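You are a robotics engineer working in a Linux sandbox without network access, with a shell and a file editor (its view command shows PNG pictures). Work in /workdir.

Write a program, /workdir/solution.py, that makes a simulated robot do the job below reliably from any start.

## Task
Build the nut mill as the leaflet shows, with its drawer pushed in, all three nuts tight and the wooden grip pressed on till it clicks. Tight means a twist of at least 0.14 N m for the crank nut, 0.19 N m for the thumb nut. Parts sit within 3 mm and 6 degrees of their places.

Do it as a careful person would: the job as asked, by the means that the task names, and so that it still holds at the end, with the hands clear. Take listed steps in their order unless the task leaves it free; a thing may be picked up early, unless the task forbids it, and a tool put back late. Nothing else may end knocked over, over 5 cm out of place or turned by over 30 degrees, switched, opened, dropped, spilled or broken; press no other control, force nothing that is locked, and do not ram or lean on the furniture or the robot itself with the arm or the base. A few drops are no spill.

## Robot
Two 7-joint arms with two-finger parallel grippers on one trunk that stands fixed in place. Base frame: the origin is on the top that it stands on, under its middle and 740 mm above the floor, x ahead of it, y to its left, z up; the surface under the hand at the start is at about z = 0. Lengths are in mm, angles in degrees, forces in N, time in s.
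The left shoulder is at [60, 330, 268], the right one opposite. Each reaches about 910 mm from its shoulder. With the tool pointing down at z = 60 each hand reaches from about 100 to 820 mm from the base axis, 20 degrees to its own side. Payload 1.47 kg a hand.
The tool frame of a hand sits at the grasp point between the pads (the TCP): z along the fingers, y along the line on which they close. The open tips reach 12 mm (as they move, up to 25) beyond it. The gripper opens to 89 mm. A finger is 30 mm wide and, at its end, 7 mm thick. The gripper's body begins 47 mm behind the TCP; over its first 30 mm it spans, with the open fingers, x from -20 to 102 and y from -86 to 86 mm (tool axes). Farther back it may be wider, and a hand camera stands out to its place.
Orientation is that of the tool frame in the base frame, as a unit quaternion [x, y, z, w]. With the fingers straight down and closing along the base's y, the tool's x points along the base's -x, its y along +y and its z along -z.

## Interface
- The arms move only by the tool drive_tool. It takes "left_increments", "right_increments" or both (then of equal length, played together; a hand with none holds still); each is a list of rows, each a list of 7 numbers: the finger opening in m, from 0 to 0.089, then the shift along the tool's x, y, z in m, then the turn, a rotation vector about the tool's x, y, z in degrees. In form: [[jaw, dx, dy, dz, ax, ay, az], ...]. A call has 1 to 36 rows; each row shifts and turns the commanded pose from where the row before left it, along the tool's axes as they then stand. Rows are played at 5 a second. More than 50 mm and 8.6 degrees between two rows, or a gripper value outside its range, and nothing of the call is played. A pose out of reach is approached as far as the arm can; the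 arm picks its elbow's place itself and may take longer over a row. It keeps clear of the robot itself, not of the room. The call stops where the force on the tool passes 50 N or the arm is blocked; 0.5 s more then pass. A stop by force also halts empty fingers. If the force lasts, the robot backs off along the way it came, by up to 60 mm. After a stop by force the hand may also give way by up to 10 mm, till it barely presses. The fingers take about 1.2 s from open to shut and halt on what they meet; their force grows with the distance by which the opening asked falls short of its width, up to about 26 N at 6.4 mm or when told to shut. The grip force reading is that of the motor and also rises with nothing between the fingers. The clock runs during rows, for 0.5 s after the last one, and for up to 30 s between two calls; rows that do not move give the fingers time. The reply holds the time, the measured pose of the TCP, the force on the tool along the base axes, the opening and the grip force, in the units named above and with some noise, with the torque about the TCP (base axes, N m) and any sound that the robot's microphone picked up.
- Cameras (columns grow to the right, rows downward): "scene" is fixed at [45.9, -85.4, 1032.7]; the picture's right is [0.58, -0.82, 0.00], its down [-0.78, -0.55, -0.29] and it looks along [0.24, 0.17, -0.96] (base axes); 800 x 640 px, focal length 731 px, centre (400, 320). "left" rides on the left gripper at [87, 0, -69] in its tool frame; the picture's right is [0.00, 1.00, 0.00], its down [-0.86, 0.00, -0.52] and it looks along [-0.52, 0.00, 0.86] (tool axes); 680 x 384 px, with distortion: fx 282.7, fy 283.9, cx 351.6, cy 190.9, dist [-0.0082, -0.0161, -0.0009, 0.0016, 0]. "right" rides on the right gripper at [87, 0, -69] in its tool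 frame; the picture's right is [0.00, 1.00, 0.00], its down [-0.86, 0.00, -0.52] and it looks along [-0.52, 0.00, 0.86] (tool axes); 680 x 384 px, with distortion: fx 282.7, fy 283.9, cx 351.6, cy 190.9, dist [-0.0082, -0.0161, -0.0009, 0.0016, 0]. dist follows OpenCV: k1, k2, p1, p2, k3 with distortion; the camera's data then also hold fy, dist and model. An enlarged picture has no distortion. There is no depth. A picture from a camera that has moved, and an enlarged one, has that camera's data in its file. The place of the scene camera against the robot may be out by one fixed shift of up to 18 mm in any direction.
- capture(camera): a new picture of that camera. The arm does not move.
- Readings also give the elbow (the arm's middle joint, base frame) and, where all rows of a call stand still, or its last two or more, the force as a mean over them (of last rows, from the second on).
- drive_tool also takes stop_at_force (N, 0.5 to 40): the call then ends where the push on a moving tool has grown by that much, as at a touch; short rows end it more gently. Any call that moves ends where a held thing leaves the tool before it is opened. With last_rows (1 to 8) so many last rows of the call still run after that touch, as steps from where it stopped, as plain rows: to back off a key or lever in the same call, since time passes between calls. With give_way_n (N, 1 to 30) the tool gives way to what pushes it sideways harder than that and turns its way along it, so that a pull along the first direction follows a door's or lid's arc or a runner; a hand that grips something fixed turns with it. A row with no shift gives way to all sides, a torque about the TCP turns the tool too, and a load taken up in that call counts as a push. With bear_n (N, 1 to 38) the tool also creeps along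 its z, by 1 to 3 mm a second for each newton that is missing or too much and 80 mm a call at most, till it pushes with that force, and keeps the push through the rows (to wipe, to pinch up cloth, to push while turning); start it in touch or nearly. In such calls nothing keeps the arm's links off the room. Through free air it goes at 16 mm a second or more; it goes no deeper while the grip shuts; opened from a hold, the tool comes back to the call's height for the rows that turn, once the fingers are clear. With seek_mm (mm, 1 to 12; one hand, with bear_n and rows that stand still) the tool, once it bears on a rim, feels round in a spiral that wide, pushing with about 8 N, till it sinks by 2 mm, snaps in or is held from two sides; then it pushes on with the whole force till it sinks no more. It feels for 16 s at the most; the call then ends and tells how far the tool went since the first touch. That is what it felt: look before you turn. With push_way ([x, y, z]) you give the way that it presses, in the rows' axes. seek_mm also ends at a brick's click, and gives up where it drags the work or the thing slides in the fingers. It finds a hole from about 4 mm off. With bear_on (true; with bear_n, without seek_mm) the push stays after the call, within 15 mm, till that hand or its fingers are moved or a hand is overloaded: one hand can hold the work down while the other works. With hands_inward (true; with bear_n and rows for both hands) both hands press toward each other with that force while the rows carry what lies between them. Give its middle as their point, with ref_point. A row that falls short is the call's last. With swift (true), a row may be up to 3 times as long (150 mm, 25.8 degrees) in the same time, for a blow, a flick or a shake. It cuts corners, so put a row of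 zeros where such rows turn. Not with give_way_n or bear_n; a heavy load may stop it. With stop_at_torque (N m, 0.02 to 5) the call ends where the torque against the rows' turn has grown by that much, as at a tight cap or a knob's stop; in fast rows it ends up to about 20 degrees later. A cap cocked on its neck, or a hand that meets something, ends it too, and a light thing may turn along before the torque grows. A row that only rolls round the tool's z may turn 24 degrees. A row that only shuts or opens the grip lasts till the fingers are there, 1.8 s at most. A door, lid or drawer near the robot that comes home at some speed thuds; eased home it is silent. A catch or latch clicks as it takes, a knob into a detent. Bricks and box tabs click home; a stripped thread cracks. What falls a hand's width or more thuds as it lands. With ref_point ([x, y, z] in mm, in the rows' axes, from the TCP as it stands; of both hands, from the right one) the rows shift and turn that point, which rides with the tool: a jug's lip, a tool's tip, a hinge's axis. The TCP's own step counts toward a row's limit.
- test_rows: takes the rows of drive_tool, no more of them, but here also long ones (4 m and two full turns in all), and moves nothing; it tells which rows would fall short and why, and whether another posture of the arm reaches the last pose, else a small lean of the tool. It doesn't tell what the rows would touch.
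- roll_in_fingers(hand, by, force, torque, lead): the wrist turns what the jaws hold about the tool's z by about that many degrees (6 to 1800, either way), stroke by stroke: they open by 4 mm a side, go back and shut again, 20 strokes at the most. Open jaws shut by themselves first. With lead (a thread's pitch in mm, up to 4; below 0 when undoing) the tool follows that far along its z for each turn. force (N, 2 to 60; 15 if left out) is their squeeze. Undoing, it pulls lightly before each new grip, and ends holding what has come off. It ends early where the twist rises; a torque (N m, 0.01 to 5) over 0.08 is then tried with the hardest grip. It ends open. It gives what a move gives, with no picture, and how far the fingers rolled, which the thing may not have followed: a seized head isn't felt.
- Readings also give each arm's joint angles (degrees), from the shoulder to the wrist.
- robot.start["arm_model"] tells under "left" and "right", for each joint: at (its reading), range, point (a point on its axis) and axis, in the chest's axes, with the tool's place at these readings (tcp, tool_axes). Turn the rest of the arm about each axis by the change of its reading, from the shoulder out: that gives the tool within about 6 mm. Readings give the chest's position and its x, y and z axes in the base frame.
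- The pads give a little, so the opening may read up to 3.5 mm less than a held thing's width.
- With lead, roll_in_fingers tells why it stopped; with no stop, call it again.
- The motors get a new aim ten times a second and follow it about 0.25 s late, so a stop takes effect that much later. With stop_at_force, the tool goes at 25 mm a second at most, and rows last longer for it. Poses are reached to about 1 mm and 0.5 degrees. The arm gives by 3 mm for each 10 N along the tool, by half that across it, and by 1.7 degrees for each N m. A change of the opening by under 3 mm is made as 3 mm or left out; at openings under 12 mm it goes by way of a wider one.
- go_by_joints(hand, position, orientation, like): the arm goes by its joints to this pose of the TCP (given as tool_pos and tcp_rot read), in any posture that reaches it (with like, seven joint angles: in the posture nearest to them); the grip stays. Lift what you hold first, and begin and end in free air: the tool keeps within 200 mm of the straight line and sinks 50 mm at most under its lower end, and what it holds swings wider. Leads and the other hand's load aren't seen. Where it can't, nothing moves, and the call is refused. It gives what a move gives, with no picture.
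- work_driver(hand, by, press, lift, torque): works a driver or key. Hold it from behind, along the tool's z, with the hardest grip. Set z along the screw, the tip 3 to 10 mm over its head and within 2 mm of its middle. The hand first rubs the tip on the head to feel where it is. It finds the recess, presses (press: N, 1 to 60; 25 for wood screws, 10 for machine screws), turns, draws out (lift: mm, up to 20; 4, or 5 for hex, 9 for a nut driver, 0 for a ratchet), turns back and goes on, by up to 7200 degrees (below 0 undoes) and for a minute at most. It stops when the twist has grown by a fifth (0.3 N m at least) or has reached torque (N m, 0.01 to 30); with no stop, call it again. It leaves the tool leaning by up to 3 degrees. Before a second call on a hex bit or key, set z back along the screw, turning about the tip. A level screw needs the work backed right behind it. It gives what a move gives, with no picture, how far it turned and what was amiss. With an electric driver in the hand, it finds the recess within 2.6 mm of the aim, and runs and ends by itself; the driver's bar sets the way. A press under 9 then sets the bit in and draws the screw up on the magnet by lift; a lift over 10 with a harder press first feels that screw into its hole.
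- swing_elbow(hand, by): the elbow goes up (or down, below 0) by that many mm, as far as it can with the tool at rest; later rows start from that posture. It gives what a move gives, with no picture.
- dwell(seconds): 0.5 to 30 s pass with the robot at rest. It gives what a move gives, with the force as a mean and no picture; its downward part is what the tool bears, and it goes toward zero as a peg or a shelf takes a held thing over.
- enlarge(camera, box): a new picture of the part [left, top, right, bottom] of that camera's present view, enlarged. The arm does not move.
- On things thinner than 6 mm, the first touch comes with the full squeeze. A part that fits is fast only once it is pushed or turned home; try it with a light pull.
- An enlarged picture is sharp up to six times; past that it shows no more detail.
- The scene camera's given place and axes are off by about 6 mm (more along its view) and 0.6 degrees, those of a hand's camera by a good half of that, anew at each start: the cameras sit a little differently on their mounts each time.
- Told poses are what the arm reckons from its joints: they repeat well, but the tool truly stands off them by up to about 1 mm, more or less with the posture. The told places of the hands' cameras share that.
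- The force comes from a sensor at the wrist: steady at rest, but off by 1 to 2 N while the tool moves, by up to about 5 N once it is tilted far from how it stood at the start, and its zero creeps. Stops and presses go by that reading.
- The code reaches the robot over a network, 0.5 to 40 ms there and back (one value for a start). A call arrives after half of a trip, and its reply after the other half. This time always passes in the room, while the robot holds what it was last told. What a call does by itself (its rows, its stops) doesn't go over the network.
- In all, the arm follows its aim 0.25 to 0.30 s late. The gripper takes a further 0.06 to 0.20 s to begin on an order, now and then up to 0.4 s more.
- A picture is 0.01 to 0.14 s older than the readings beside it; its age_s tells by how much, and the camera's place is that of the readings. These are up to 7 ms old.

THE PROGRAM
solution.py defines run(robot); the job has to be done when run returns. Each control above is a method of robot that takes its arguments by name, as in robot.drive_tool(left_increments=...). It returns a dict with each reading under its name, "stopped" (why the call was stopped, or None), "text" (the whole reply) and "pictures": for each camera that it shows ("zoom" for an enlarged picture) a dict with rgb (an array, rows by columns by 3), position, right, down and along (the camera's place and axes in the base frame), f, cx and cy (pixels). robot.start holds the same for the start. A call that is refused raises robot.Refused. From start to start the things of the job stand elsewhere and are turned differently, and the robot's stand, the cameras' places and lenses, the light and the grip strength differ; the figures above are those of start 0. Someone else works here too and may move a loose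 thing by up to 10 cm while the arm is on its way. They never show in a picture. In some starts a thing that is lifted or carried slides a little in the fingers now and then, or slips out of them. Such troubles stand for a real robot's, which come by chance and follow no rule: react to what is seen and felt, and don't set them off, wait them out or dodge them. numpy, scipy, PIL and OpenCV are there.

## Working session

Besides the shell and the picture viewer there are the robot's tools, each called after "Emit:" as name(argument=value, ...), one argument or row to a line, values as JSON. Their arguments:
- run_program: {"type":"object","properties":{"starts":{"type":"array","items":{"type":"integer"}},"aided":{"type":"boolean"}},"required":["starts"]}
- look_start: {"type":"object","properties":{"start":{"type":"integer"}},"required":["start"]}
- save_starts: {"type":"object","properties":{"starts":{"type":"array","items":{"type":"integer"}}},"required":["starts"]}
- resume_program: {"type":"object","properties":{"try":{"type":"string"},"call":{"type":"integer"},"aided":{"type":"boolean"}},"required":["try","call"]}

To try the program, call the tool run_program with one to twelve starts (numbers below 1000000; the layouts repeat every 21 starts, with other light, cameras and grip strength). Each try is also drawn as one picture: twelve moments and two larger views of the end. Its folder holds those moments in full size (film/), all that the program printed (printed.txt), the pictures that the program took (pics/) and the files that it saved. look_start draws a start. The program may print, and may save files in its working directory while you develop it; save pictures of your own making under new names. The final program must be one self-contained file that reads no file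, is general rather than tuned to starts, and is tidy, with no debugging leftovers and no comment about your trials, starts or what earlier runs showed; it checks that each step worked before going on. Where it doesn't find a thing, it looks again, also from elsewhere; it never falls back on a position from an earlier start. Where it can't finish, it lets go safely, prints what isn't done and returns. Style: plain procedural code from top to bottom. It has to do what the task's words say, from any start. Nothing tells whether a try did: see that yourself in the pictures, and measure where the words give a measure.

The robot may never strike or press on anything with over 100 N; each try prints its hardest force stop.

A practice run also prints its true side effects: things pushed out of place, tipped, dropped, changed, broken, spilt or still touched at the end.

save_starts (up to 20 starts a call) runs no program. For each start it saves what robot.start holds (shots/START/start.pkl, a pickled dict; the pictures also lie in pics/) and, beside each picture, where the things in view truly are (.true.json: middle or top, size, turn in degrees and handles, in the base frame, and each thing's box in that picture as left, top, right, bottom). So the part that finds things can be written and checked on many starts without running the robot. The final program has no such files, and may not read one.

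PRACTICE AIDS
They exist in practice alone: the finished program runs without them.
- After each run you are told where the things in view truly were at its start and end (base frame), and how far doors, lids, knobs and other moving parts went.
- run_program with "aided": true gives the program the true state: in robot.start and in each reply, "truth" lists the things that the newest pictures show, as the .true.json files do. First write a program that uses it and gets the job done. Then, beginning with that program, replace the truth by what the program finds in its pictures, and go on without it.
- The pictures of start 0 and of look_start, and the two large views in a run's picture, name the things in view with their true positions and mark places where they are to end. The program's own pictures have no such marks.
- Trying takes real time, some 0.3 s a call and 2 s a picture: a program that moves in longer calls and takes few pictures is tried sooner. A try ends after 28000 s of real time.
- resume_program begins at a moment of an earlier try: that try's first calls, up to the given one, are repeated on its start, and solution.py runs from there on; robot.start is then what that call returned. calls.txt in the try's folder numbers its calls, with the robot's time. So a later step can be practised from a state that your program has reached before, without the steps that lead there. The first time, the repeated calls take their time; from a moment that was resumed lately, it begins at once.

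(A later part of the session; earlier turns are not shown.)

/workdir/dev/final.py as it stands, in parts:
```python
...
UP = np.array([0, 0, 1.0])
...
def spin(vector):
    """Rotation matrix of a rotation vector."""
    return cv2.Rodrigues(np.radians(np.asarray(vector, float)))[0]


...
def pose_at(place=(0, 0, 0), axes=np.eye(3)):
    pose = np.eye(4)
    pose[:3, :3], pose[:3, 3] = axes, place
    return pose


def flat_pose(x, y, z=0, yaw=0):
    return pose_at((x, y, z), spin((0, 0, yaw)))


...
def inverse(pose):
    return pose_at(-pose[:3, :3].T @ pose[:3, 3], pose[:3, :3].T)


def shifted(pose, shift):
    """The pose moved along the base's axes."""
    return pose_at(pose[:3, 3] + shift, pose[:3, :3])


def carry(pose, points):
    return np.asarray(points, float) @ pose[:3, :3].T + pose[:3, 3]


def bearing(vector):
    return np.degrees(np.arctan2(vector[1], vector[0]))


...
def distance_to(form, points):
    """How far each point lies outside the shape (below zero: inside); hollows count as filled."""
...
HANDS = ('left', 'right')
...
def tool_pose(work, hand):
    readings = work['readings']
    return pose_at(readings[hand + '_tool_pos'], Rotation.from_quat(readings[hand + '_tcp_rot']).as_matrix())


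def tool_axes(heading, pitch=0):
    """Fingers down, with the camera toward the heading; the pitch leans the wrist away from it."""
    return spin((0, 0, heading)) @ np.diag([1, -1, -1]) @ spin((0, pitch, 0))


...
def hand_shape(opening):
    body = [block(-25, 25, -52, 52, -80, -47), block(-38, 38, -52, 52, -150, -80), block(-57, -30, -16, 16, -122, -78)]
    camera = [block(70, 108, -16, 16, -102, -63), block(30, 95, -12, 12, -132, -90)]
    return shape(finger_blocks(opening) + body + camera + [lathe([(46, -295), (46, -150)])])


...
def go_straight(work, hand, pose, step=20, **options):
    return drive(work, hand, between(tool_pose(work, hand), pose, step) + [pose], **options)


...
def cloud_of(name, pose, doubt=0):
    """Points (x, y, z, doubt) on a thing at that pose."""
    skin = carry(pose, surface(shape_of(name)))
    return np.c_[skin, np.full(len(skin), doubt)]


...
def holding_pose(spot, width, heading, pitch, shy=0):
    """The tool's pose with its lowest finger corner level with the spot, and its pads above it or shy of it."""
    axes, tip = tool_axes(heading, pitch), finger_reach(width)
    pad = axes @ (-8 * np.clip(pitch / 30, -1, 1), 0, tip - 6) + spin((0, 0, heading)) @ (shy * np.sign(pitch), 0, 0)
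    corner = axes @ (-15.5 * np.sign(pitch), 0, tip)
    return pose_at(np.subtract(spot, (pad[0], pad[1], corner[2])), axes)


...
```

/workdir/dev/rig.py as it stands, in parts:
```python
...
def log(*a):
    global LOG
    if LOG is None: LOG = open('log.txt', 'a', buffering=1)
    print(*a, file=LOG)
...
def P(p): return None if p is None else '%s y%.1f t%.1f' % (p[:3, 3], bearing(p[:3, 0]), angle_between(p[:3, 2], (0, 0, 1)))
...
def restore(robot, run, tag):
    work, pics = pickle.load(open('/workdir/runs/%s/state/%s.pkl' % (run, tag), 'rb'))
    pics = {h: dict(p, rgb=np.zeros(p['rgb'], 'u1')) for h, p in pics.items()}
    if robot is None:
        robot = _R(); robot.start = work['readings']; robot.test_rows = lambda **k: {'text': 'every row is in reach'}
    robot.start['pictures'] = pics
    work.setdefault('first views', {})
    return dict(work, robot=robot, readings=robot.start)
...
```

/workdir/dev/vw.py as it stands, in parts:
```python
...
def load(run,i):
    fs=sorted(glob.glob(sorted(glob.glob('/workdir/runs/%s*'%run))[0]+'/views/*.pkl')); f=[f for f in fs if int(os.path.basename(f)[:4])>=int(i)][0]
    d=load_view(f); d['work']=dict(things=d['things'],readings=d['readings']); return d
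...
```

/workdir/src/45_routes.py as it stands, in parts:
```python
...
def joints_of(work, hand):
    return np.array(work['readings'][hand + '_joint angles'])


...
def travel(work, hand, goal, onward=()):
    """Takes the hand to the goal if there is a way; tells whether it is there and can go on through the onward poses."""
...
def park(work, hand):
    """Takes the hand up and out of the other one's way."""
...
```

```bash
cd /workdir; cat runs/053_start11/log.txt | cut -c1-260 | grep -v "^   refused\|#"; echo; cat runs/053_start2/log.txt | cut -c1-260| grep -v "^   refused\|#"; echo; awk '/STEP collar/{f=1} f' runs/054_start149/log.txt | grep -v "still there\|^  File\|^    \|refused\|test_rows\|out of reach" | cut -c1-200 | head -30
```

```text
near drawer [286.5 -99.9  -0. ] y-85.9 t0.0
near crank [ 178.7 -221.1    1.4] y-105.3 t2.4
near crank nut [ 147.9 -151.4    0. ] y-0.0 t0.0
near grip [ 294.2 -195.5    9.5] y-114.4 t82.0
collar [ 103.8 -254.4    0. ] y0.0 t0.0 59.78221467953881
   no route left [320. 560. 300.] y40.0 t180.0
     every row is in reach
right pitch -37 from 90 first failing inner corner [(37, 0, None), (37, 30, None), (10, 0, None)] by joints down to 76 [ 57.9 -23.6   2.2 168.3   0.8  72.5  -0.7] my room [np.float64(-3.9), np.float64(0.2), np.float64(4.6), np.float64(9.4)]
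     every row is in reach
right pitch -30 from 90 first failing inner corner [(37, 0, None), (37, 30, None), (10, 0, None)] by joints down to 76 [ 59.2 -34.8   0.9 173.6   0.6  71.4  -0.3] my room [np.float64(-4.2), np.float64(-0.1), np.float64(4.3), np.float64(9.0)]
     every row is in reach
   astray 14 right [ 112.  -240.4   80.2] y59.8 t158.0 [ 82.5 -52.2 -30.3 178.  -21.5  74.7  18.1] [ 90.5 -57.4 -41.2 177.6 -29.6  78.9  25. ] [ 87.7 -55.7 -37.4 177.9 -26.9  77.5  22.8]
   astray 14 right [ 110.9 -242.1   80.2] y59.8 t158.0 [ 87.7 -55.7 -37.4 177.9 -26.9  77.5  22.8] [ 90.1 -58.2 -41.  177.9 -29.6  79.5  25. ] [ 87.3 -56.5 -37.  178.3 -26.7  78.   22.8]
   astray 20 right [ 109.9 -243.8   80.2] y59.8 t158.0 [ 87.3 -56.5 -37.  178.3 -26.7  78.   22.8] [ 95.1 -63.1 -47.7 177.6 -34.9  83.5  30. ] [ 92.  -60.4 -43.3 178.  -31.6  81.2  27.3]
right pitch -22 from 90 first failing inner corner [(37, 0, None), (37, 30, None), (10, 0, None)] by joints down to 76 [ 92.  -60.4 -43.3 178.  -31.6  81.2  27.3] my room [np.float64(-4.5), np.float64(-0.5), np.float64(3.9), np.float64(8.6)]
   no route right [ 115.8 -233.7   79.4] y59.8 t165.0
   no route right [ 120.9 -225.    79.4] y59.8 t165.0
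right -15 cannot
   no route right [ 115.8 -233.7   79.4] y-120.2 t165.0
   no route right [ 120.9 -225.    79.4] y-120.2 t165.0
   no route right [ 125.9 -216.4   79.4] y-120.2 t165.0
right 15 cannot
   no route right [ 118.1 -229.9   80.7] y-120.2 t150.0
     right hand would fall short: row 2 (row 2: the arm would meet the robot's body; short by 4.0 mm and 0.0 degrees; no clear posture reaches the last pose from here)
right pitch 30 from 100 first failing inner corner [(37, 0, 87), (37, 30, 87), (10, 0, 87)] by joints down to 96 [  88.9  -33.3  -33.3  169.5  -15.8   71.2 -165.3] my room [np.float64(-21.6), np.float64(-21.5), np.float64(-18.5), np.float64(-14.2)]
     right hand would fall short: row 28, 29, 30, 31, 32, 33 (row 28: the arm would meet the robot's body; short by 4.0 mm and 0.0 degrees; no clear posture reaches the last p
right pitch 45 from 90 first failing inner corner [(37, 0, 61), (37, 30, None), (10, 0, 61)] by joints down to 76 [ 119.   -25.7  -63.7  161.9  -17.8   78.6 -161. ] my room [np.float64(-3.6), np.float64(0.5), np.float64(5.0), np.float64(9.8)]
     every row is in reach
right pitch 60 from 90 first failing inner corner [(37, 0, None), (37, 30, None), (10, 0, None)] by joints down to 76 [  -7.    13.3   64.6  152.3   -8.5   82.9 -169.9] my room [np.float64(-3.1), np.float64(1.0), np.float64(5.5), np.float64(10.2)]
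     every row is in reach
right pitch 75 from 90 first failing inner corner [(37, 0, None), (37, 30, None), (10, 0, None)] by joints down to 76 [  17.    28.9   39.3  142.6  -11.    91.8 -164.6] my room [np.float64(-72.0), np.float64(-72.0), np.float64(-72.0), np.float64(-72.0)]
   astray 27 right [ 129.3 -210.7  300. ] y-120.1 t104.9 [  85.9    1.4  -24.8  130.9   -3.4  120.6 -168.3] [ 126.9  -10.8  -64.7  128.4   -0.3  131.1 -170. ] [ 136.8  -16.7  -73.3  128.4   -0.4  131.1 -163.7]
     left hand would fall short: row 27, 28, 29, 30, 31, 32, 33 (row 27: the arm would meet the robot's body; short by 3.0 mm and 0.0 degrees; no clear posture reaches the las
left pitch -37 from 90 first failing inner corner [(37, 0, 62), (37, 30, None), (10, 0, 62)] by joints down to 76 [ 47.4  26.4  37.9 124.3  55.4   9.7  85.1] my room [np.float64(-3.9), np.float64(0.2), np.float64(4.6), np.float64(9.4)]
     every row is in reach
left pitch -30 from 90 first failing inner corner [(37, 0, None), (37, 30, None), (10, 0, None)] by joints down to 76 [ 48.4  26.1  35.5 124.5  25.7  11.8 113.5] my room [np.float64(-4.2), np.float64(-0.1), np.float64(4.3), np.float64(9.0)]
     left hand would fall short: row 27, 28, 29, 30, 31, 32, 33 (row 27: the arm would meet the robot's body; short by 4.0 mm and 0.0 degrees; no clear posture reaches the las
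left pitch -22 from 90 first failing inner corner [(37, 0, 62), (37, 30, None), (10, 0, 62)] by joints down to 84 [ 54.5  24.6  28.1 121.3   9.5  20.3 130.1] my room [np.float64(-4.5), np.float64(-0.5), np.float64(3.9), np.float64(8.6)]
   no route left [ 115.8 -233.7   79.4] y59.8 t165.0
     left hand would fall short: row 2 (row 2: the arm would meet the other arm; short by 4.0 mm and 0.0 degrees; no clear posture reaches the last pose from here)
left pitch -15 from 110 first failing inner corner [(37, 0, 87), (37, 30, 87), (10, 0, 87)] by joints down to 106 [ 56.4  23.2  25.4 120.2   0.   27.3 138.6] my room [np.float64(-10.5), np.float64(-7.1), np.float64(-2.2), np.float64(2.8)]
   no route left [ 115.8 -233.7   79.4] y-120.2 t165.0
   no route left [ 120.9 -225.    79.4] y-120.2 t165.0
   no route left [ 125.9 -216.4   79.4] y-120.2 t165.0
left 15 cannot
   no route left [ 118.1 -229.9   80.7] y-120.2 t150.0
   no route left [ 123.1 -221.2   80.7] y-120.2 t150.0
   no route left [ 128.1 -212.6   80.7] y-120.2 t150.0
left 30 cannot
     every row is in reach
left pitch 45 from 100 first failing inner corner [(37, 0, None), (37, 30, None), (10, 0, None)] by joints down to 98 [ 12.5  47.3  58.2 133.1 -35.8  -4.  -31.3] my room [np.float64(-3.6), np.float64(0.5), np.float64(5.0), np.float64(9.8)]
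     left hand would fall short: row 25, 26, 27, 28, 29, 30, 31, 32, 33 (row 25: the arm would meet the robot's body; short by 3.0 mm and 0.0 degrees; no clear posture reaches
left pitch 60 from 110 first failing inner corner [(37, 0, 64), (37, 30, None), (10, 0, 64)] by joints down to 76 [ 63.9  43.9  -2.8 118.7 -68.9 -53.6  19.7] my room [np.float64(-3.1), np.float64(1.0), np.float64(5.5), np.float64(10.2)]
   no route left [ 119.1 -228.    72.9] y-120.2 t105.0
   no route left [ 124.2 -219.4   72.9] y-120.2 t105.0
   no route left [ 129.2 -210.8   72.9] y-120.2 t105.0
left 75 cannot

near drawer [241.8 535.5  -0. ] y-179.0 t0.0
near thumb nut 2 [288.2 137.8   0. ] y-0.0 t0.0
near crank [311.6 195.7   1.5] y101.6 t1.0
near crank nut [191.  397.8  -0. ] y-0.0 t0.0
near grip [252.3 365.6   9.5] y74.1 t82.0
collar [104.  256.3  -0. ] y0.0 t0.0 -59.21340466418048
     every row is in reach
left pitch -37 from 90 first failing inner corner [(37, 0, None), (37, 30, None), (10, 0, None)] by joints down to 76 [ 57.7 -24.1   1.7 168.5   0.5  72.5  -0.2] my room [np.float64(-4.2), np.float64(-0.0), np.float64(4.5), np.float64(9.4)]
     every row is in reach
left pitch -30 from 90 first failing inner corner [(37, 0, None), (37, 30, None), (10, 0, None)] by joints down to 76 [ 58.9 -35.1   0.7 173.7   0.3  71.4  -0.1] my room [np.float64(-4.4), np.float64(-0.3), np.float64(4.2), np.float64(9.0)]
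     left hand would fall short: row 27, 28, 29, 30, 31, 32, 33 (row 27: the arm would meet the robot's body; short by 4.0 mm and 0.0 degrees; no clear posture reaches the las
   astray 15 left [115.1 237.6  80.2] y-59.2 t158.0 [ 71.  -47.1 -15.8 177.9 -10.8  70.9   9. ] [ 78.7 -50.1 -26.  177.9 -18.2  73.1  15. ] [ 75.  -48.8 -21.3 178.  -14.7  72.1  12.2]
   astray 18 left [113.  241.1  80.2] y-59.2 t158.0 [ 86.8 -54.4 -37.3 177.5 -26.4  76.7  22.1] [ 89.9 -57.4 -41.2 177.6 -29.6  78.9  25. ] [ 86.5 -54.9 -37.  177.8 -26.3  77.   22. ]
   astray 19 left [112.  242.8  80.2] y-59.2 t158.0 [ 86.5 -54.9 -37.  177.8 -26.3  77.   22. ] [ 89.6 -58.2 -41.  177.9 -29.6  79.4  25. ] [ 86.2 -55.5 -36.7 178.1 -26.3  77.4  22. ]
   astray 18 left [111.  244.5  80.2] y-59.2 t158.0 [ 86.2 -55.5 -36.7 178.1 -26.3  77.4  22. ] [ 94.5 -63.  -47.7 177.6 -34.9  83.5  30. ] [ 91.3 -60.5 -43.9 177.9 -31.9  81.4  27.1]
left pitch -22 from 90 first failing inner corner [(37, 0, 62), (37, 30, None), (10, 0, 62)] by joints down to 76 [ 91.3 -60.5 -43.9 177.9 -31.9  81.4  27.1] my room [np.float64(-4.7), np.float64(-0.7), np.float64(3.8), np.float64(8.6)]
   no route left [117.  234.4  79.4] y-59.2 t165.0
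   no route left [122.1 225.8  79.4] y-59.2 t165.0
   astray 20 left [127.2 217.2  79.4] y-59.2 t165.0 [ 98.3 -52.4 -44.2 170.3 -28.4  79.1  26.8] [ 94.1 -62.5 -47.  177.4 -37.8  77.1  30. ] [ 90.9 -59.6 -43.  177.6 -34.2  74.7  27. ]
     every row is in reach
   astray 21 left [126.2 219.   79.4] y-59.2 t165.0 [ 90.9 -59.6 -43.  177.6 -34.2  74.7  27. ] [ 93.7 -63.3 -46.9 177.7 -37.9  77.7  30. ] [ 90.4 -60.2 -42.9 178.  -34.2  75.   26.9]
   astray 23 left [125.2 220.7  79.4] y-59.2 t165.0 [ 90.4 -60.2 -42.9 178.  -34.2  75.   26.9] [ 98.6 -69.2 -53.1 177.3 -43.2  83.   35. ] [ 95.4 -65.7 -49.6 177.6 -40.   79.8  31.9]
   astray 25 left [124.2 222.4  79.4] y-59.2 t165.0 [ 95.4 -65.7 -49.6 177.6 -40.   79.8  31.9] [ 98.2 -70.  -52.9 177.6 -43.3  83.6  35. ] [ 94.9 -66.1 -49.3 177.9 -39.9  80.2  31.8]
   astray 27 left [123.1 224.1  79.4] y-59.2 t165.0 [ 94.9 -66.1 -49.3 177.9 -39.9  80.2  31.8] [ 97.8 -70.8 -52.8 177.9 -43.3  84.2  35. ] [ 94.5 -66.8 -48.9 178.3 -39.7  80.7  31.7]
left pitch -15 from 110 first failing inner corner [(37, 0, None), (37, 30, None), (10, 0, None)] by joints down to 102 [ 94.5 -66.8 -48.9 178.3 -39.7  80.7  31.7] my room [np.float64(-10.6), np.float64(-7.1), np.float64(-2.2), np.float64(2.8)]
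   no route left [117.  234.4  79.4] y120.8 t165.0
   no route left [122.1 225.8  79.4] y120.8 t165.0
   no route left [127.2 217.2  79.4] y120.8 t165.0
left 15 cannot
   no route left [119.3 230.6  80.7] y120.8 t150.0
   astray 20 left [137.4 200.5 250. ] y-59.0 t165.2 [101.3 -62.2 -48.6 172.  -37.3  80.   33.4] [ 94.4 -60.9 -23.2 152.2 -14.1 100.4  25.2] [ 90.1 -59.8 -20.4 152.5 -12.5  99.5  22.2]
   astray 16 left [133.9 221.6 262.7] y33.9 t159.8 [ 90.1 -59.8 -20.4 152.5 -12.5  99.5  22.2] [ 63.5 -53.9  -1.5 150.5  -3.5 103.4  97.4] [ 59.6 -53.9   1.2 150.6  -2.4 103.2  94.8]
     left hand would fall short: row 2, 3, 4, 5, 6, 7, 8, 9, 10, 11, 12, 13, 14, 15, 16, 17, 18, 19, 20, 21, 22, 23, 24, 25, 26, 27, 28, 29, 30, 31, 32, 33 (row 2: the arm wou
left pitch 30 from 100 first failing inner corner [(37, 0, 87), (37, 30, 87), (10, 0, 87)] by joints down to 94 [ 28.4 -34.9  35.5 169.8  17.3  72.  164. ] my room [np.float64(-22.1), np.float64(-22.1), np.float64(-18.5), np.float64(-14.2)]
     left hand would fall short: row 28, 29, 30, 31, 32, 33 (row 28: the arm would meet the robot's body; short by 3.0 mm and 0.0 degrees; no clear posture reaches the last po
left pitch 45 from 90 first failing inner corner [(37, 0, 61), (37, 30, None), (10, 0, 61)] by joints down to 76 [ 118.7  -25.9  -64.1  161.8  -17.9   78.7 -161. ] my room [np.float64(-3.8), np.float64(0.3), np.float64(5.0), np.float64(9.8)]
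     every row is in reach
left pitch 60 from 90 first failing inner corner [(37, 0, None), (37, 30, None), (10, 0, None)] by joints down to 76 [  -7.4   13.    64.6  152.5   -8.3   82.8 -169.8] my room [np.float64(-3.3), np.float64(0.8), np.float64(5.4), np.float64(9.7)]
   no route left [120.3 228.8  72.9] y120.8 t105.0
   no route left [125.4 220.2  72.9] y120.8 t105.0
   no route left [130.6 211.7  72.9] y120.8 t105.0
left 75 cannot
     right hand would fall short: row 27, 28, 29, 30, 31, 32, 33 (row 27: the arm would meet the robot's body; short by 4.0 mm and 0.0 degrees; no clear posture reaches the la
right pitch -37 from 90 first failing inner corner [(37, 0, 62), (37, 30, None), (10, 0, 62)] by joints down to 76 [ 56.2  24.4  28.2 122.9  61.2  13.9  81.1] my room [np.float64(-4.2), np.float64(-0.0), np.float64(4.5), np.float64(9.4)]
     every row is in reach
right pitch -30 from 90 first failing inner corner [(37, 0, None), (37, 30, None), (10, 0, None)] by joints down to 76 [ 49.6  26.   34.2 124.   26.2  12.4 112.8] my room [np.float64(-4.4), np.float64(-0.3), np.float64(4.2), np.float64(9.0)]
     every row is in reach
right pitch -22 from 90 first failing inner corner [(37, 0, None), (37, 30, None), (10, 0, None)] by joints down to 84 [ 54.4  24.9  28.3 121.    9.3  20.5 129.5] my room [np.float64(-4.7), np.float64(-0.7), np.float64(3.8), np.float64(8.6)]
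   no route right [117.  234.4  79.4] y-59.2 t165.0
     right hand would fall short: row 2 (row 2: the arm would meet the other arm; short by 4.0 mm and 0.0 degrees; no clear posture reaches the last pose from here)
right pitch -15 from 110 first failing inner corner [(37, 0, 87), (37, 30, 87), (10, 0, 87)] by joints down to 106 [ 63.3  22.3  18.4 119.8   6.5  27.5 133.3] my room [np.float64(-10.6), np.float64(-7.1), np.float64(-2.2), np.float64(2.8)]
   no route right [117.  234.4  79.4] y120.8 t165.0
   no route right [122.1 225.8  79.4] y120.8 t165.0
   no route right [127.2 217.2  79.4] y120.8 t165.0
right 15 cannot
   no route right [119.3 230.6  80.7] y120.8 t150.0
   no route right [124.4 222.1  80.7] y120.8 t150.0
   no route right [129.5 213.5  80.7] y120.8 t150.0
right 30 cannot
     right hand would fall short: row 28, 29, 30, 31, 32, 33 (row 28: the arm would meet the robot's body; short by 4.0 mm and 0.0 degrees; no clear posture reaches the last p
right pitch 45 from 100 first failing inner corner [(37, 0, 61), (37, 30, None), (10, 0, 61)] by joints down to 98 [ 50.8  36.6  11.8 113.6 -99.8 -32.2  46.4] my room [np.float64(-3.8), np.float64(0.3), np.float64(5.0), np.float64(9.8)]
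   no route right [121.  227.7  77.3] y120.8 t120.0
   no route right [126.1 219.2  77.3] y120.8 t120.0
   no route right [131.2 210.6  77.3] y120.8 t120.0
right 60 cannot
   no route right [120.3 228.8  72.9] y120.8 t105.0
   no route right [125.4 220.2  72.9] y120.8 t105.0
   no route right [130.6 211.7  72.9] y120.8 t105.0
right 75 cannot

STEP collar 675 MB 337
   measure collar [103.3 257.    0. ] y-0.0 t0.0 moved [ 0.9 -0.7 -0. ] 0.0 score ['0.52']
#921 gripped collar t1554 [106.8 243.3  31.5] h-75 F [-0.5, 1.1, 0.6] op 26.8 cpu225
   held collar [-0.   0.1  0. ]
   astray 14 left [138.4 224.9 124.1] y-73.8 t150.3 [131.6 -79.  -65.2 160.4 -43.5 110.2  43.2] [130.6 -76.5 -64.6 160.6 -42.7 108.4  41.5]
   astray 26 left [124.7 219.1 160. ] y-74.9 t150.0 [123.6 -62.3 -51.  159.1 -29.4 102.1  31.9] [119.2 -58.  -47.5 159.6 -27.1  99.4  27.7]
   astray 17 left [106.6 190.4 175.6] y-39.1 t152.2 [ 98.  -53.  -38.3 159.9 -11.3  88.8  42.2] [ 94.  -50.8 -34.8 160.2  -8.9  88.1  39. ]
   slid? collar [-0.4 -0.   0.2] [ 0.  -0.4 -0. ] ['1.84', '1.84', '1.84', '1.84', '1.84'] 
#933 set down collar short -0.3 [190. 105.   0.] y115.0 t0.0 t1569 [200.6 114.1  31.2] h40 F [0.1, 1.1, 0.6] op 26.8 cpu227
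   measure collar [188.9 103.6  -0. ] y115.0 t0.0 moved [-1.1 -1.4 -0. ] 0.0 score ['0.69']
#948 gripped collar t1586 [189.5 103.3  28.1] h-95 F [-0.9, 0.2, 0.3] op 27.6 cpu228
   held collar [-0.1  0.1 -0. ]
MISHAP the collar has slipped out of the left hand
CHECKPOINT mishap950 call 950
STEP make_safe 950 MB 337
STEP survey 951 MB 337
   offers collar [('0.56', '[196.  108.4   0. ] y-0.0 t1.3'), ('0.56', '[195.8 108.4  -0.1] y-0.0 t1.6'), ('0.55', '[196.4 108.5  -0. ] y-0.0 t0.0'), ('0.22', '[347.3 460.5  74.5] y-31.3 t93.9'), ('0.
   examined collar [196.  108.4   0. ] y-0.0 t1.3 3 [('0.63', '[197.  108.5  -0. ] y0.0 t0.0')]
STEP collar 1044 MB 337
   measure collar [197.3 108.5  -0. ] y0.0 t0.0 moved [ 0.3 -0.   0. ] 0.0 score ['0.79']
#1051 gripped collar t1701 [197.6 108.2  27.9] h-15 F [-1.0, 0.0, 0.3] op 27.6 cpu268
   held collar [0.2 0.1 0. ]
   peek [ -0.  -30.3  -5.9]
   aim tip [389.9 449.1  57. ] y-122.8 t0.0 moved [ 0.7 -0.  -0. ] -0.0 0.73
   slid? collar [ 0. -0.  0.] [ 0.  0. -0.] ['1.73', '1.69', '1.69', '1.71', '1.71'] 
#1067 down collar short 0.1 t1718 [390.8 449.7 171.9] h27 F [-0.8, 0.4, 2.6] op 27.6 cpu270
   seated collar [-0.2  0.4 -1.3] tilt 0.0 0.66 1.00
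CHECKPOINT step11 call 1070
STEP crank 1070 MB 337
   measure crank [312.  195.1   0.5] y101.1 t0.2 moved [ 0.1 -0.5 -0.4] 0.0 score ['0.78']
```

```bash
cd /workdir; sed -n '819,822p;860,861p;919,929p' runs/054_start158/calls.txt | cut -c1-420; python - <<'E'
exec(open('/workdir/dev/rig.py').read())
base=cloud_of('arm base', flat_pose(60,-330),0)
for name,pos,h,t,jaw in [('refused',(110.6,-241.9,68.7),60,-30,36.6),('refused',(111.1,-241,68.7),60,-37,36.6),('refused',(117.4,-237,65.5),-135,60,36.6),('refused',(116.4,-237,68.7),45,-37,36.6),('refused',(111.5,-240.4,68.1),-120,45,36.6),
   ('ok grip149',(106.8,-243.3,31.5),75,-30,36.6),('ok exp',(112,-240.4,80.2),59.8,-22,37)]:
    p=pose_at(pos,tool_axes(h,t))
    f=hand_shape(jaw)
    pts=carry(inverse(p),base[:,:3]); d=distance_to(f,pts); i=d.argmin()
    print(name,pos,h,t,'gap %.1f'%d.min(),'at tool',pts[i],'z',base[i,2])
for d in (76,74):
  for pitch in (-37,-30,45,60):
    az=59.8; out=spin((0,0,az))@(1,0,0)
    p=holding_pose((0,0,51.5),28,az if pitch<0 else az+180,pitch); c=carry(p,(15.5*np.sign(pitch),0,24.7)); p=shifted(p,np.array([60,-330,0])+out*d-c*(1,1,0))
    print(d,pitch,p[:3,3],'%.1f'%distance_to(hand_shape(37),carry(inverse(p),base[:,:3])).min())
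E
```

```text
819 1499.7 s drive_tool
820 1500.5 s drive_tool
821 1500.5 s test_rows
822 1501.5 s go_by_joints
860 1573.7 s go_by_joints
861 1574.7 s drive_tool
919 1672.7 s test_rows
920 1674.5 s go_by_joints
921 1675.4 s drive_tool
922 1675.5 s test_rows
923 1675.5 s enlarge
924 1676.5 s drive_tool
925 1677.2 s drive_tool
926 1678.0 s drive_tool
927 1678.8 s drive_tool
928 1679.6 s drive_tool
929 1682.4 s drive_tool
refused (110.6, -241.9, 68.7) 60 -30 gap 17.5 at tool [-27.9  12.9  35.4] z 52.0
refused (111.1, -241, 68.7) 60 -37 gap 17.4 at tool [-26.9  12.9  36.2] z 56.0
refused (117.4, -237, 65.5) -135 60 gap 17.9 at tool [ 21.9 -22.   41. ] z 64.0
refused (116.4, -237, 68.7) 45 -37 gap 18.2 at tool [-28.3  22.7  37.2] z 56.0
refused (111.5, -240.4, 68.1) -120 45 gap 17.3 at tool [ 25.6 -12.7  37.1] z 60.0
ok grip149 (106.8, -243.3, 31.5) 75 -30 gap 6.4 at tool [-19.5 -19.4  29.2] z 16.0
ok exp (112, -240.4, 80.2) 59.8 -22 gap 22.2 at tool [-33.7  12.5  35.4] z 60.0
76 -37 [ 111.9 -240.8   80.6] 19.2
76 -30 [ 111.2 -242.    80.7] 18.9
76 45 [ 112.5 -239.7   79.9] 19.4
76 60 [ 112.9 -239.1   77.3] 20.0
74 -37 [ 110.9 -242.5   80.6] 17.3
74 -30 [ 110.2 -243.8   80.7] 17.0
74 45 [ 111.5 -241.5   79.9] 17.4
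74 60 [ 111.9 -240.9   77.3] 18.1
```

```bash
cd /workdir; grep -n -B6 "measure collar \[103.3" runs/054_start149/log.txt | cut -c1-200; python - <<'E'
exec(open('/workdir/dev/rig.py').read())
import glob
for run,lo,hi,by in (('054_start158',900,930,-330),('054_start158',1100,1142,-330),('054_start149',900,925,330),('052_start137',690,701,-330),('052_start128',600,900,330)):
  base=cloud_of('arm base', flat_pose(60,by),0)
  for f in sorted(glob.glob('runs/%s/views/*.pkl'%run)):
    n=int(f.split('/')[-1][:4])
    if lo<=n<=hi:
        d=pickle.load(open(f,'rb')); r=d['readings']; h=d['view']['hand']
        p=pose_at(r[h+'_tool_pos'],Rotation.from_quat(r[h+'_tcp_rot']).as_matrix())
        if np.linalg.norm(p[:2,3]-(60,by))>130 or p[2,3]>100: continue
        out=[]
        for z in (0,-10,-20,-30,-37):
            dd=distance_to(hand_shape(r[h+'_opening']),carry(inverse(shifted(p,z*UP)),base[:,:3])); out.append('%.1f'%dd.min())
        print(run,n,h,P(p),r[h+'_opening'],out)
E
```

```text
277-   test_rows: right hand would fall short: row 1 (row 1: the arm would meet the robot's body; short by 39.0 mm and 0.0 degrees; another posture of the arm reaches the last pose)
278-   #900 drive_tool: right hand out of reach, approached as far as the arm can: row 1 (row 1: the arm would meet the robot's body; short by 6.0 mm and 0.0 degrees)
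279-   test_rows: right hand would fall short: row 1 (row 1: the arm would meet the robot's body; short by 40.0 mm and 0.0 degrees; no clear posture reaches the last pose from here; it does with the t
280-   test_rows: left hand would fall short: row 1 (row 1: the arm would meet the robot's body; short by 37.0 mm and 0.0 degrees; another posture of the arm reaches the last pose)
281-   #912 drive_tool: left hand out of reach, approached as far as the arm can: row 1 (row 1: the arm would meet the robot's body; short by 4.0 mm and 0.0 degrees)
282-   test_rows: left hand would fall short: row 1 (row 1: the arm would meet the robot's body; short by 38.0 mm and 0.0 degrees; another posture of the arm reaches the last pose)
283:   measure collar [103.3 257.    0. ] y-0.0 t0.0 moved [ 0.9 -0.7 -0. ] 0.0 score ['0.52']
054_start158 922 left [ 110.4 -242.6   69.1] y59.9 t149.9 36.3 ['16.8', '15.8', '14.9', '14.0', '13.4']
054_start158 1136 left [ 110.4 -242.1   68.6] y60.2 t150.1 36.0 ['17.1', '16.1', '15.3', '14.3', '13.7']
054_start149 917 left [106.6 242.6  68.8] y-75.0 t149.5 36.8 ['10.2', '9.3', '8.3', '7.5', '7.0']
054_start149 922 left [106.8 243.3  31.5] y-75.0 t149.9 26.8 ['6.0', '5.1', '5.6', '10.2', '13.5']
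052_start137 692 left [ 111.6 -238.8   68.4] y60.1 t143.0 36.1 ['19.1', '18.2', '17.3', '16.4', '15.7']
052_start128 611 left [116.1 236.9  65.8] y120.2 t119.8 36.1 ['21.8', '20.9', '20.0', '19.0', '18.4']
052_start128 620 left [115.3 237.7  27.7] y120.1 t120.1 24.9 ['16.4', '15.5', '14.8', '14.8', '17.0']
```

```bash
cd /workdir; python - <<'E'
exec(open('/workdir/dev/rig.py').read())
import glob,re
for run in sorted(glob.glob('runs/04[45]*')+glob.glob('runs/05[24]*')):
  L=open(run+'/log.txt').read()
  for m in re.finditer(r'#(\d+) gripped ([a-z 12]+) t\d+ \[([^\]]+)\]',L):
    pos=np.array(m.group(3).split(),float); by=330*np.sign(pos[1])
    if np.linalg.norm(pos[:2]-(60,by))>150: continue
    f=run+'/views/%04d.pkl'%(int(m.group(1))+1)
    if not os.path.exists(f): print(run,m.group(2),pos,'no view'); continue
    d=pickle.load(open(f,'rb')); r=d['readings']; h=d['view']['hand']
    p=pose_at(r[h+'_tool_pos'],Rotation.from_quat(r[h+'_tcp_rot']).as_matrix())
    base=cloud_of('arm base', flat_pose(60,by),0)
    out=['%.1f'%distance_to(hand_shape(r[h+'_opening']+9),carry(inverse(shifted(p,z*UP)),base[:,:3])).min() for z in (40,0)]
    print(run[5:],m.group(2),h,P(p),'az %.0f'%bearing(p[:2,3]-(60,by)),r[h+'_opening'],out)
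E
```

```text
044_start100 thumb nut 1 left [192.5 301.1  33.7] y-30.2 t150.0 az -12 26.0 ['44.5', '40.9']
044_start84 grip left [ 181.  -294.6   30.1] y47.4 t165.0 az 16 25.0 ['34.4', '30.8']
044_start86 collar left [114.9 236.6  27.9] y119.7 t120.0 az -60 22.8 ['21.2', '17.5']
044_start86 collar left [105.  239.5  32. ] y-69.9 t143.1 az -64 27.9 ['14.4', '10.8']
044_start94 drawer left [138.5 456.6  41.4] y98.9 t149.7 az 58 55.2 ['46.7', '43.0']
044_start95 ring left [ 95.7 224.6  38.6] y-74.7 t149.9 az -71 47.7 ['29.4', '25.7']
044_start98 grip left [ 63.7 445.9  32.5] y126.7 t142.9 az 88 39.2 ['16.2', '12.6']
044_start99 grip left [ 90.7 227.4  29.2] y89.8 t120.3 az -73 39.6 ['15.8', '12.1']
045_start109 bush left [159.1 268.4  31.7] y-29.9 t150.1 az -32 23.6 ['31.2', '27.5']
045_start110 grip left [165.7 420.1  33.4] y69.2 t150.1 az 40 25.5 ['44.5', '40.9']
045_start111 thumb nut 1 left [167.3 282.1  32.8] y-29.9 t149.9 az -24 25.5 ['30.9', '27.3']
045_start112 crank nut left [ 82.9 186.7  33.4] y-44.7 t150.0 az -81 21.9 ['50.3', '46.6']
045_start118 crank nut left [ 199.3 -282.6   32.1] y-105.4 t164.9 az 19 21.2 ['38.3', '34.6']
045_start123 thumb nut 2 left [152.6 233.5  33.3] y-29.8 t150.1 az -46 25.2 ['43.1', '39.5']
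052_start126 grip left [ 181.3 -306.2   32.5] y7.6 t165.1 az 11 26.0 ['36.0', '33.6']
052_start128 collar left [115.3 237.7  27.7] y120.1 t120.1 az -59 24.9 ['20.5', '16.8']
052_start136 drawer left [138.7 456.5  41. ] y98.3 t150.6 az 58 55.2 ['47.0', '43.3']
052_start136 thumb nut 2 left [159.  377.6  33.1] y30.5 t149.9 az 26 25.2 ['24.2', '20.6']
052_start137 ring left [ 95.6 225.7  38.5] y-74.8 t150.0 az -71 47.5 ['28.3', '24.6']
052_start137 crank left [ 170.2 -246.5   29.5] y73.8 t165.8 az 37 20.1 ['46.5', '43.3']
052_start140 grip left [ 65.4 445.8  32.3] y126.1 t142.9 az 87 40.5 ['16.0', '12.4']
052_start141 grip left [ 89.2 227.4  29.7] y89.9 t119.8 az -74 39.9 ['15.7', '12.0']
052_start142 thumb nut 1 left [114.3 240.4  29.7] y120.0 t119.5 az -59 25.2 ['18.0', '14.4']
052_start142 thumb nut 2 left [191.6 301.4  34.1] y-30.4 t150.1 az -12 25.9 ['43.5', '39.9']
054_start147 grip left [ 177.2 -300.3   34.2] y46.6 t143.2 az 14 24.9 ['25.4', '21.8']
054_start149 collar left [106.8 243.3  31.5] y-75.0 t149.9 az -62 26.8 ['9.9', '6.3']
054_start158 ring left [ 95.4 224.8  38.6] y-60.2 t143.3 az -71 47.1 ['24.1', '20.4']
054_start161 grip left [ 70.8 438.   31.6] y-55.7 t134.7 az 84 41.3 ['8.2', '5.1']
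054_start162 crank left [176.2 420.   32.1] y-149.9 t149.4 az 38 20.0 ['31.5', '31.3']
054_start162 grip left [ 89.9 230.9  29.1] y90.4 t119.8 az -73 40.5 ['12.1', '8.5']
054_start163 thumb nut 1 left [115.2 240.1  29.5] y120.1 t119.7 az -58 25.2 ['18.6', '15.0']
054_start163 thumb nut 2 left [191.9 301.4  33.1] y-29.9 t149.9 az -12 26.0 ['43.9', '40.2']
054_start164 bush left [ 109.6 -217.6   28.3] y-105.5 t130.3 az 66 23.2 ['32.6', '29.0']
```

```bash
cd /workdir; ls runs/054_start147/state | head -20; cat > solution.py <<'E'
exec(open('/workdir/dev/rig.py').read())
import re
def run(robot):
    work = restore(robot, '044_start84', 'fresh')
    hand = 'left'; base = work['shoulder'][hand] * (1, 1, 0); bc = cloud_of('arm base', flat_pose(*base[:2]))[:, :3]
    gap = lambda p, j: distance_to(hand_shape(j), carry(inverse(p), bc)).min()
    park(work, 'right')
    for az, pitch, off in [(-60, -37, 0), (-60, -30, 0), (-60, -30, -15), (-60, -30, 15), (-60, -30, -30), (-60, 60, 0), (-60, 60, -15), (-60, 45, 30), (-85, -37, 0), (-85, 60, 0), (-20, -37, 0), (-20, -37, -15)]:
        out = spin((0, 0, az)) @ (1, 0, 0); heading = (az if pitch < 0 else az + 180) + off
        at = lambda r, z: pose_at(base + out * r + z * UP, tool_axes(heading, pitch))
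        work['jaw'][hand] = 37.
        try: ok = travel(work, hand, at(122, 75), [])
        except RuntimeError as e: log('err', e); ok = False
        if not ok: log(az, pitch, off, 'cannot'); continue
        res = []
        for z, step in ((69, 6), (33, 6), (33, 3)):
            go_straight(work, hand, at(122, z))
            last = next(r for r in range(122, 70, -1) if gap(at(r - 1, z), 37) < 6)
            go_straight(work, hand, at(last, z), step, stop_at_force=5)
            p = tool_pose(work, hand)
            res.append('z%d step%d r %.1f (asked %d) gap %.1f' % (z, step, np.linalg.norm((p[:3, 3] - base)[:2]), last, gap(p, 37)))
            go_straight(work, hand, at(122, z))
        log('RES', az, pitch, off, res)
        go_straight(work, hand, at(135, 90))
E
```

```text
mishap177.pkl
step1.pkl
step10.pkl
step11.pkl
step12.pkl
step13.pkl
step14.pkl
step15.pkl
step16.pkl
step2.pkl
step3.pkl
step4.pkl
step5.pkl
step6.pkl
step7.pkl
step8.pkl
step9.pkl
```

Emit:
run_program(
  starts=[0],
  aided=true,
)

```text
start 0: the program ran to its end; ended at 213 s after 149 calls; force stops 0; side effects: none; picture: runs/055_start0/film.png
truly, at the start (base frame, mm): mill body middle [384.0, 38.0, 73.0], turned 4.0 degrees; meal drawer middle [465.0, 241.0, 19.0], turned -169.0 degrees; burr ring middle [161.0, 97.0, 12.0], turned -43.0 degrees; cone shaft middle [509.0, -151.0, 73.0], turned -93.0 degrees; brass hopper middle [354.0, 307.0, 26.0], turned -76.0 degrees; bridge bar middle [464.0, -149.0, 23.0], turned -93.0 degrees; nylon bush middle [268.0, -291.0, 5.0], turned 171.0 degrees; knurled collar middle [505.0, 3.0, 8.0], turned -168.0 degrees; crank arm middle [166.0, -150.0, 16.0], turned 95.0 degrees; long spacer middle [266.0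, 409.0, 30.0], turned 86.0 degrees; long spacer middle [425.0, 140.0, 30.0], turned 161.0 degrees; wooden grip middle [170.0, -308.0, 12.0], turned -109.0 degrees; crank nut middle [255.0, 68.0, 9.0], turned -21.0 degrees; thumb nut middle [357.0, -156.0, 9.0], turned -173.0 degrees; thumb nut middle [299.0, 187.0, 9.0], turned 154.0 degrees; parts board middle [467.0, -149.0, 9.0], turned -93.0 degrees
truly, at the end (base frame, mm): mill body middle [384.0, 38.0, 73.0], turned 4.0 degrees; meal drawer middle [465.0, 241.0, 19.0], turned -169.0 degrees; burr ring middle [161.0, 97.0, 12.0], turned -43.0 degrees; cone shaft middle [509.0, -151.0, 73.0], turned -93.0 degrees; brass hopper middle [354.0, 307.0, 26.0], turned -76.0 degrees; bridge bar middle [464.0, -149.0, 23.0], turned -93.0 degrees; nylon bush middle [268.0, -291.0, 5.0], turned 171.0 degrees; knurled collar middle [505.0, 3.0, 8.0], turned -168.0 degrees; crank arm middle [166.0, -150.0, 16.0], turned 95.0 degrees; long spacer middle [266.0, 409.0, 30.0], turned 86.0 degrees; long spacer middle [425.0, 140.0, 30.0], turned 161.0 degrees; wooden grip middle [170.0, -308.0, 12.0], turned -109.0 degrees; crank nut middle [255.0, 68.0, 9.0], turned -21.0 degrees; thumb nut middle [357.0, -156.0, 9.0], turned -173.0 degrees; thumb nut middle [299.0, 187.0, 9.0], turned 154.0 degrees; kulfi mould middle [321.0, -530.0, 43.0], turned 90.0 degrees
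```

```bash
cd /workdir; cut -c1-230 runs/055_start0/log.txt
```

```text
   #175 drive_tool: left hand out of reach, approached as far as the arm can: row 5 (row 5: the arm would meet the robot's body; short by 5.0 mm and 0.0 degrees)
RES -60 -37 0 ['z69 step6 r 102.6 (asked 90) gap 17.5', 'z33 step6 r 94.2 (asked 93) gap 7.2', 'z33 step3 r 95.0 (asked 93) gap 7.5']
   #186 drive_tool: left hand out of reach, approached as far as the arm can: row 5 (row 5: the arm would meet the robot's body; short by 5.0 mm and 0.0 degrees)
RES -60 -30 0 ['z69 step6 r 101.2 (asked 89) gap 17.3', 'z33 step6 r 93.0 (asked 92) gap 6.6', 'z33 step3 r 92.3 (asked 92) gap 6.5']
   #197 drive_tool: left hand out of reach, approached as far as the arm can: row 5 (row 5: the arm would meet the robot's body; short by 4.0 mm and 0.0 degrees)
RES -60 -30 -15 ['z69 step6 r 99.4 (asked 96) gap 9.9', 'z33 step6 r 99.1 (asked 99) gap 6.4', 'z33 step3 r 98.7 (asked 99) gap 6.0']
   #208 drive_tool: left hand out of reach, approached as far as the arm can: row 4 (row 4: the arm would meet the robot's body; short by 5.0 mm and 0.0 degrees)
RES -60 -30 15 ['z69 step6 r 106.6 (asked 96) gap 16.8', 'z33 step6 r 99.1 (asked 99) gap 6.2', 'z33 step3 r 98.8 (asked 99) gap 5.9']
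   #219 drive_tool: left hand out of reach, approached as far as the arm can: row 4 (row 4: the arm would meet the robot's body; short by 6.0 mm and 0.0 degrees)
RES -60 -30 -30 ['z69 step6 r 106.0 (asked 100) gap 11.7', 'z33 step6 r 102.9 (asked 103) gap 6.1', 'z33 step3 r 103.3 (asked 103) gap 6.3']
   #233 drive_tool: left hand out of reach, approached as far as the arm can: row 4 (row 4: the arm would meet the robot's body; short by 3.0 mm and 0.0 degrees)
   #236 drive_tool: left hand out of reach, approached as far as the arm can: row 4 (row 4: the arm would meet the robot's body; short by 4.0 mm and 0.0 degrees)
RES -60 60 0 ['z69 step6 r 104.6 (asked 91) gap 18.6', 'z33 step6 r 104.5 (asked 94) gap 15.3', 'z33 step3 r 104.6 (asked 94) gap 15.3']
   #244 drive_tool: left hand out of reach, approached as far as the arm can: row 5 (row 5: the arm would meet the robot's body; short by 5.0 mm and 0.0 degrees)
RES -60 60 -15 ['z69 step6 r 103.4 (asked 98) gap 11.8', 'z33 step6 r 103.5 (asked 101) gap 8.7', 'z33 step3 r 102.8 (asked 101) gap 8.2']
   #261 drive_tool: left hand out of reach, approached as far as the arm can: row 3 (row 3: the arm would meet the robot's body; short by 5.0 mm and 0.0 degrees)
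RES -60 45 30 ['z69 step6 r 112.4 (asked 102) gap 15.9', 'z33 step6 r 107.1 (asked 105) gap 7.6', 'z33 step3 r 106.5 (asked 105) gap 7.4']
   #273 drive_tool: left hand out of reach, approached as far as the arm can: row 6 (row 6: the arm would meet the robot's body; short by 5.0 mm and 0.0 degrees)
RES -85 -37 0 ['z69 step6 r 96.4 (asked 90) gap 11.6', 'z33 step6 r 94.9 (asked 94) gap 7.3', 'z33 step3 r 93.7 (asked 94) gap 6.3']
   refused left [ 50.6 218.5 116.8] y101.2 t120.0 [ -22.    36.4   87.2  133.1  -20.6  109.9 -155.8] [  -9.3   43.9   89.6  150.   -19.5   95.9 -141.8] it found no way there; nothing moved
-85 60 0 cannot
   #294 drive_tool: left hand out of reach, approached as far as the arm can: row 4 (row 4: the arm would meet the robot's body; short by 5.0 mm and 0.0 degrees)
   #297 drive_tool: left hand out of reach, approached as far as the arm can: row 5 (row 5: the arm would meet the robot's body; short by 6.0 mm and 0.0 degrees)
RES -20 -37 0 ['z69 step6 r 108.9 (asked 90) gap 23.3', 'z33 step6 r 101.5 (asked 93) gap 13.2', 'z33 step3 r 99.9 (asked 93) gap 11.4']
   #305 drive_tool: left hand out of reach, approached as far as the arm can: row 3 (row 3: the arm would meet the robot's body; short by 5.0 mm and 0.0 degrees)
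   #308 drive_tool: left hand out of reach, approached as far as the arm can: row 4 (row 4: the arm would meet the robot's body; short by 3.0 mm and 0.0 degrees)
RES -20 -37 -15 ['z69 step6 r 111.8 (asked 97) gap 20.7', 'z33 step6 r 103.5 (asked 100) gap 9.5', 'z33 step3 r 103.6 (asked 100) gap 9.6']
```

```bash
cd /workdir; sed -n '360,406p' runs/054_start158/log.txt | cut -c1-250 | awk '!s[substr($0,1,70)]++'; python - <<'E'
exec(open('/workdir/dev/rig.py').read())
for tag in ('mishap1142','mishap1155'):
    w=restore(None,'054_start158',tag)
    for h in HANDS: print(h,P(tool_pose(w,h)),joints_of(w,h),w['readings'][h+'_elbow'])
E
```

```text
   #1131 drive_tool: left hand out of reach, approached as far as the arm can: row 1 (row 1: the arm would meet the robot's body; short by 3.0 mm and 0.0 degrees)
   test_rows: left hand would fall short: row 1 (row 1: the arm would meet the robot's body; short by 35.0 mm and 0.0 degrees; another posture of the arm reaches the last pose)
   measure collar [ 105.4 -254.8    0. ] y-0.0 t0.0 moved [ 1.5 -1.9  0. ] 0.0 score ['0.41']
   #1137 drive_tool: left hand out of reach, approached as far as the arm can: row 1 (row 1: the arm would meet the robot's body; short by 17.0 mm and 0.0 degrees)
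   #1138 drive_tool: left hand out of reach, approached as far as the arm can: row 1 (row 1: the arm would meet the robot's body; short by 17.0 mm and 0.0 degrees)
   #1139 drive_tool: left hand out of reach, approached as far as the arm can: row 1 (row 1: the arm would meet the robot's body; short by 17.0 mm and 0.0 degrees)
   #1140 drive_tool: left hand out of reach, approached as far as the arm can: row 1 (row 1: the arm would meet the robot's body; short by 17.0 mm and 0.0 degrees)
   #1141 drive_tool: left hand out of reach, approached as far as the arm can: row 1 (row 1: the arm would meet the robot's body; short by 17.0 mm and 0.0 degrees)
   #1142 drive_tool: left hand out of reach, approached as far as the arm can: row 3 (row 3: the arm would meet the robot's body; short by 4.0 mm and 0.0 degrees)
MISHAP something is in the way of the fingers at the collar
CHECKPOINT mishap1142 call 1142
STEP make_safe 1142 MB 328
   #1143 drive_tool: left hand out of reach, approached as far as the arm can: row 8 (row 8: the arm would meet the other arm; short by 4.0 mm and 0.0 degrees)
STEP survey 1143 MB 328
   no route left [320. 560. 300.] y40.0 t180.0
   refused left [  83.8 -237.7  100.7] y68.3 t146.1 [125.9  30.3 -47.8 118.4  76.8  38.6  84.3] [ 89.   22.1  -9.8 116.1  57.7  40.5  99.2] it found no way there; nothing moved
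   #1144 drive_tool: left hand out of reach, approached as far as the arm can: row 1 (row 1: the arm would meet the other arm; short by 4.0 mm and 0.0 degrees)
   refused left [  83.1 -238.3  104.6] y68.4 t145.8 [125.9  30.3 -47.8 118.4  76.8  38.6  84.3] [ 87.2  21.6  -7.9 116.   56.8  40.6  99.9] it found no way there; nothing moved
   #1145 drive_tool: left hand out of reach, approached as far as the arm can: row 1 (row 1: the arm would meet the other arm; short by 4.0 mm and 0.0 degrees)
   #1146 drive_tool: left hand out of reach, approached as far as the arm can: row 1 (row 1: the arm would meet the other arm; short by 4.0 mm and 0.0 degrees)
   #1147 drive_tool: left hand out of reach, approached as far as the arm can: row 1 (row 1: the arm would meet the other arm; short by 4.0 mm and 0.0 degrees)
   #1148 drive_tool: left hand out of reach, approached as far as the arm can: row 1 (row 1: the arm would meet the other arm; short by 4.0 mm and 0.0 degrees)
   #1149 drive_tool: left hand out of reach, approached as far as the arm can: row 1 (row 1: the arm would meet the other arm; short by 4.0 mm and 0.0 degrees)
   #1150 drive_tool: left hand out of reach, approached as far as the arm can: row 1 (row 1: the arm would meet the other arm; short by 4.0 mm and 0.0 degrees)
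   #1151 drive_tool: left hand out of reach, approached as far as the arm can: row 1 (row 1: the arm would meet the other arm; short by 4.0 mm and 0.0 degrees)
   #1152 drive_tool: left hand out of reach, approached as far as the arm can: row 1 (row 1: the arm would meet the other arm; short by 4.0 mm and 0.0 degrees)
   #1153 drive_tool: left hand out of reach, approached as far as the arm can: row 1 (row 1: the arm would meet the other arm; short by 4.0 mm and 0.0 degrees)
   #1154 drive_tool: left hand out of reach, approached as far as the arm can: row 1 (row 1: the arm would meet the other arm; short by 4.0 mm and 0.0 degrees)
   #1155 drive_tool: left hand out of reach, approached as far as the arm can: row 1 (row 1: the arm would meet the other arm; short by 4.0 mm and 0.0 degrees)
MISHAP there is no way back for the left hand
left [ 109.9 -243.5   59.2] y60.0 t150.0 [123.9  34.5 -45.4 117.5  82.7  38.6  79.7] [-18.1, 146.1, 489.1]
right [ 319.8 -559.9  300.2] y-40.1 t179.9 [-41.5 -25.8   0.  129.9   0.   75.9  -1.4] [0.1, -277.0, 555.1]
left [ 109.9 -243.    89.3] y60.1 t150.0 [125.9  30.3 -47.8 118.4  76.8  38.6  84.3] [-13.1, 163.2, 503.0]
right [ 319.9 -559.9  300.2] y-40.1 t179.9 [-41.5 -25.8   0.  129.8   0.   75.9  -1.4] [0.1, -277.0, 555.1]
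```

```bash
cd /workdir; cat > dev/t36.py <<'E'
exec(open('/workdir/dev/rig.py').read())
import re
from scipy.optimize import least_squares
D=[]
for l in open('/workdir/runs/055_start0/log.txt'):
    if l.startswith('RES'):
        az,pitch,off=map(int,l.split()[1:4])
        for z,r,asked in re.findall(r'z(\d+) step\d r ([\d.]+) \(asked (\d+)\)',l):
            out=spin((0,0,az))@(1,0,0); heading=(az if pitch<0 else az+180)+off
            D.append((pose_at(out*float(r)+float(z)*UP,tool_axes(heading,pitch)),float(r)-float(asked)>2.6,(az,pitch,off,z,r)))
f=hand_shape(37)
def rooms(x):
    B=x.reshape(-1,3); c=np.c_[B[:,0],0*B[:,0],B[:,1]]
    return np.array([(distance_to(f,carry(inverse(p),c))-B[:,2]).min() for p,_,_ in D])
def res(x):
    r=rooms(x); return np.where([b for _,b,_ in D],r,np.minimum(r,0))
for x0 in ([15,70,65],[15,70,65,10,20,60]):
    s=least_squares(res,np.array(x0,float)); print(s.x,np.abs(s.fun).max(), s.fun)
print([(d[2],'%.1f'%r) for d,r in zip(D,rooms(s.x)) if not d[1]])
E
python dev/t36.py
```

```text
[16.5 55.2 68.1] 2.847972815455151 [-0.4 -0.7 -0.  -0.5  0.   0.  -1.3  0.   0.  -1.   0.   0.  -0.9  0.   0.   1.4  2.8  2.8  1.   0.   0.  -0.5 -0.1 -0.6  0.1  0.   0.  -0.3  0.4 -1.  -0.4 -0.4 -0.3]
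[ 16.5  55.2  68.1  16.4 -93.9  65. ] 2.8479659066972687 [-0.4 -0.7 -0.  -0.5  0.   0.  -1.3  0.   0.  -1.   0.   0.  -0.9  0.   0.   1.4  2.8  2.8  1.   0.   0.  -0.5 -0.1 -0.6  0.1  0.   0.  -0.3  0.4 -1.  -0.4 -0.4 -0.3]
[((-60, -37, 0, '33', '94.2'), '-0.7'), ((-60, -37, 0, '33', '95.0'), '-0.0'), ((-60, -30, 0, '33', '93.0'), '1.0'), ((-60, -30, 0, '33', '92.3'), '0.4'), ((-60, -30, -15, '33', '99.1'), '7.3'), ((-60, -30, -15, '33', '98.7'), '7.0'), ((-60, -30, 15, '33', '99.1'), '0.7'), ((-60, -30, 15, '33', '98.8'), '0.4'), ((-60, -30, -30, '33', '102.9'), '5.2'), ((-60, -30, -30, '33', '103.3'), '5.5'), ((-60, 60, -15, '33', '103.5'), '2.5'), ((-60, 60, -15, '33', '102.8'), '1.9'), ((-60, 45, 30, '33', '107.1'), '-0.1'), ((-60, 45, 30, '33', '106.5'), '-0.6'), ((-85, -37, 0, '33', '94.9'), '5.9'), ((-85, -37, 0, '33', '93.7'), '4.8')]
```

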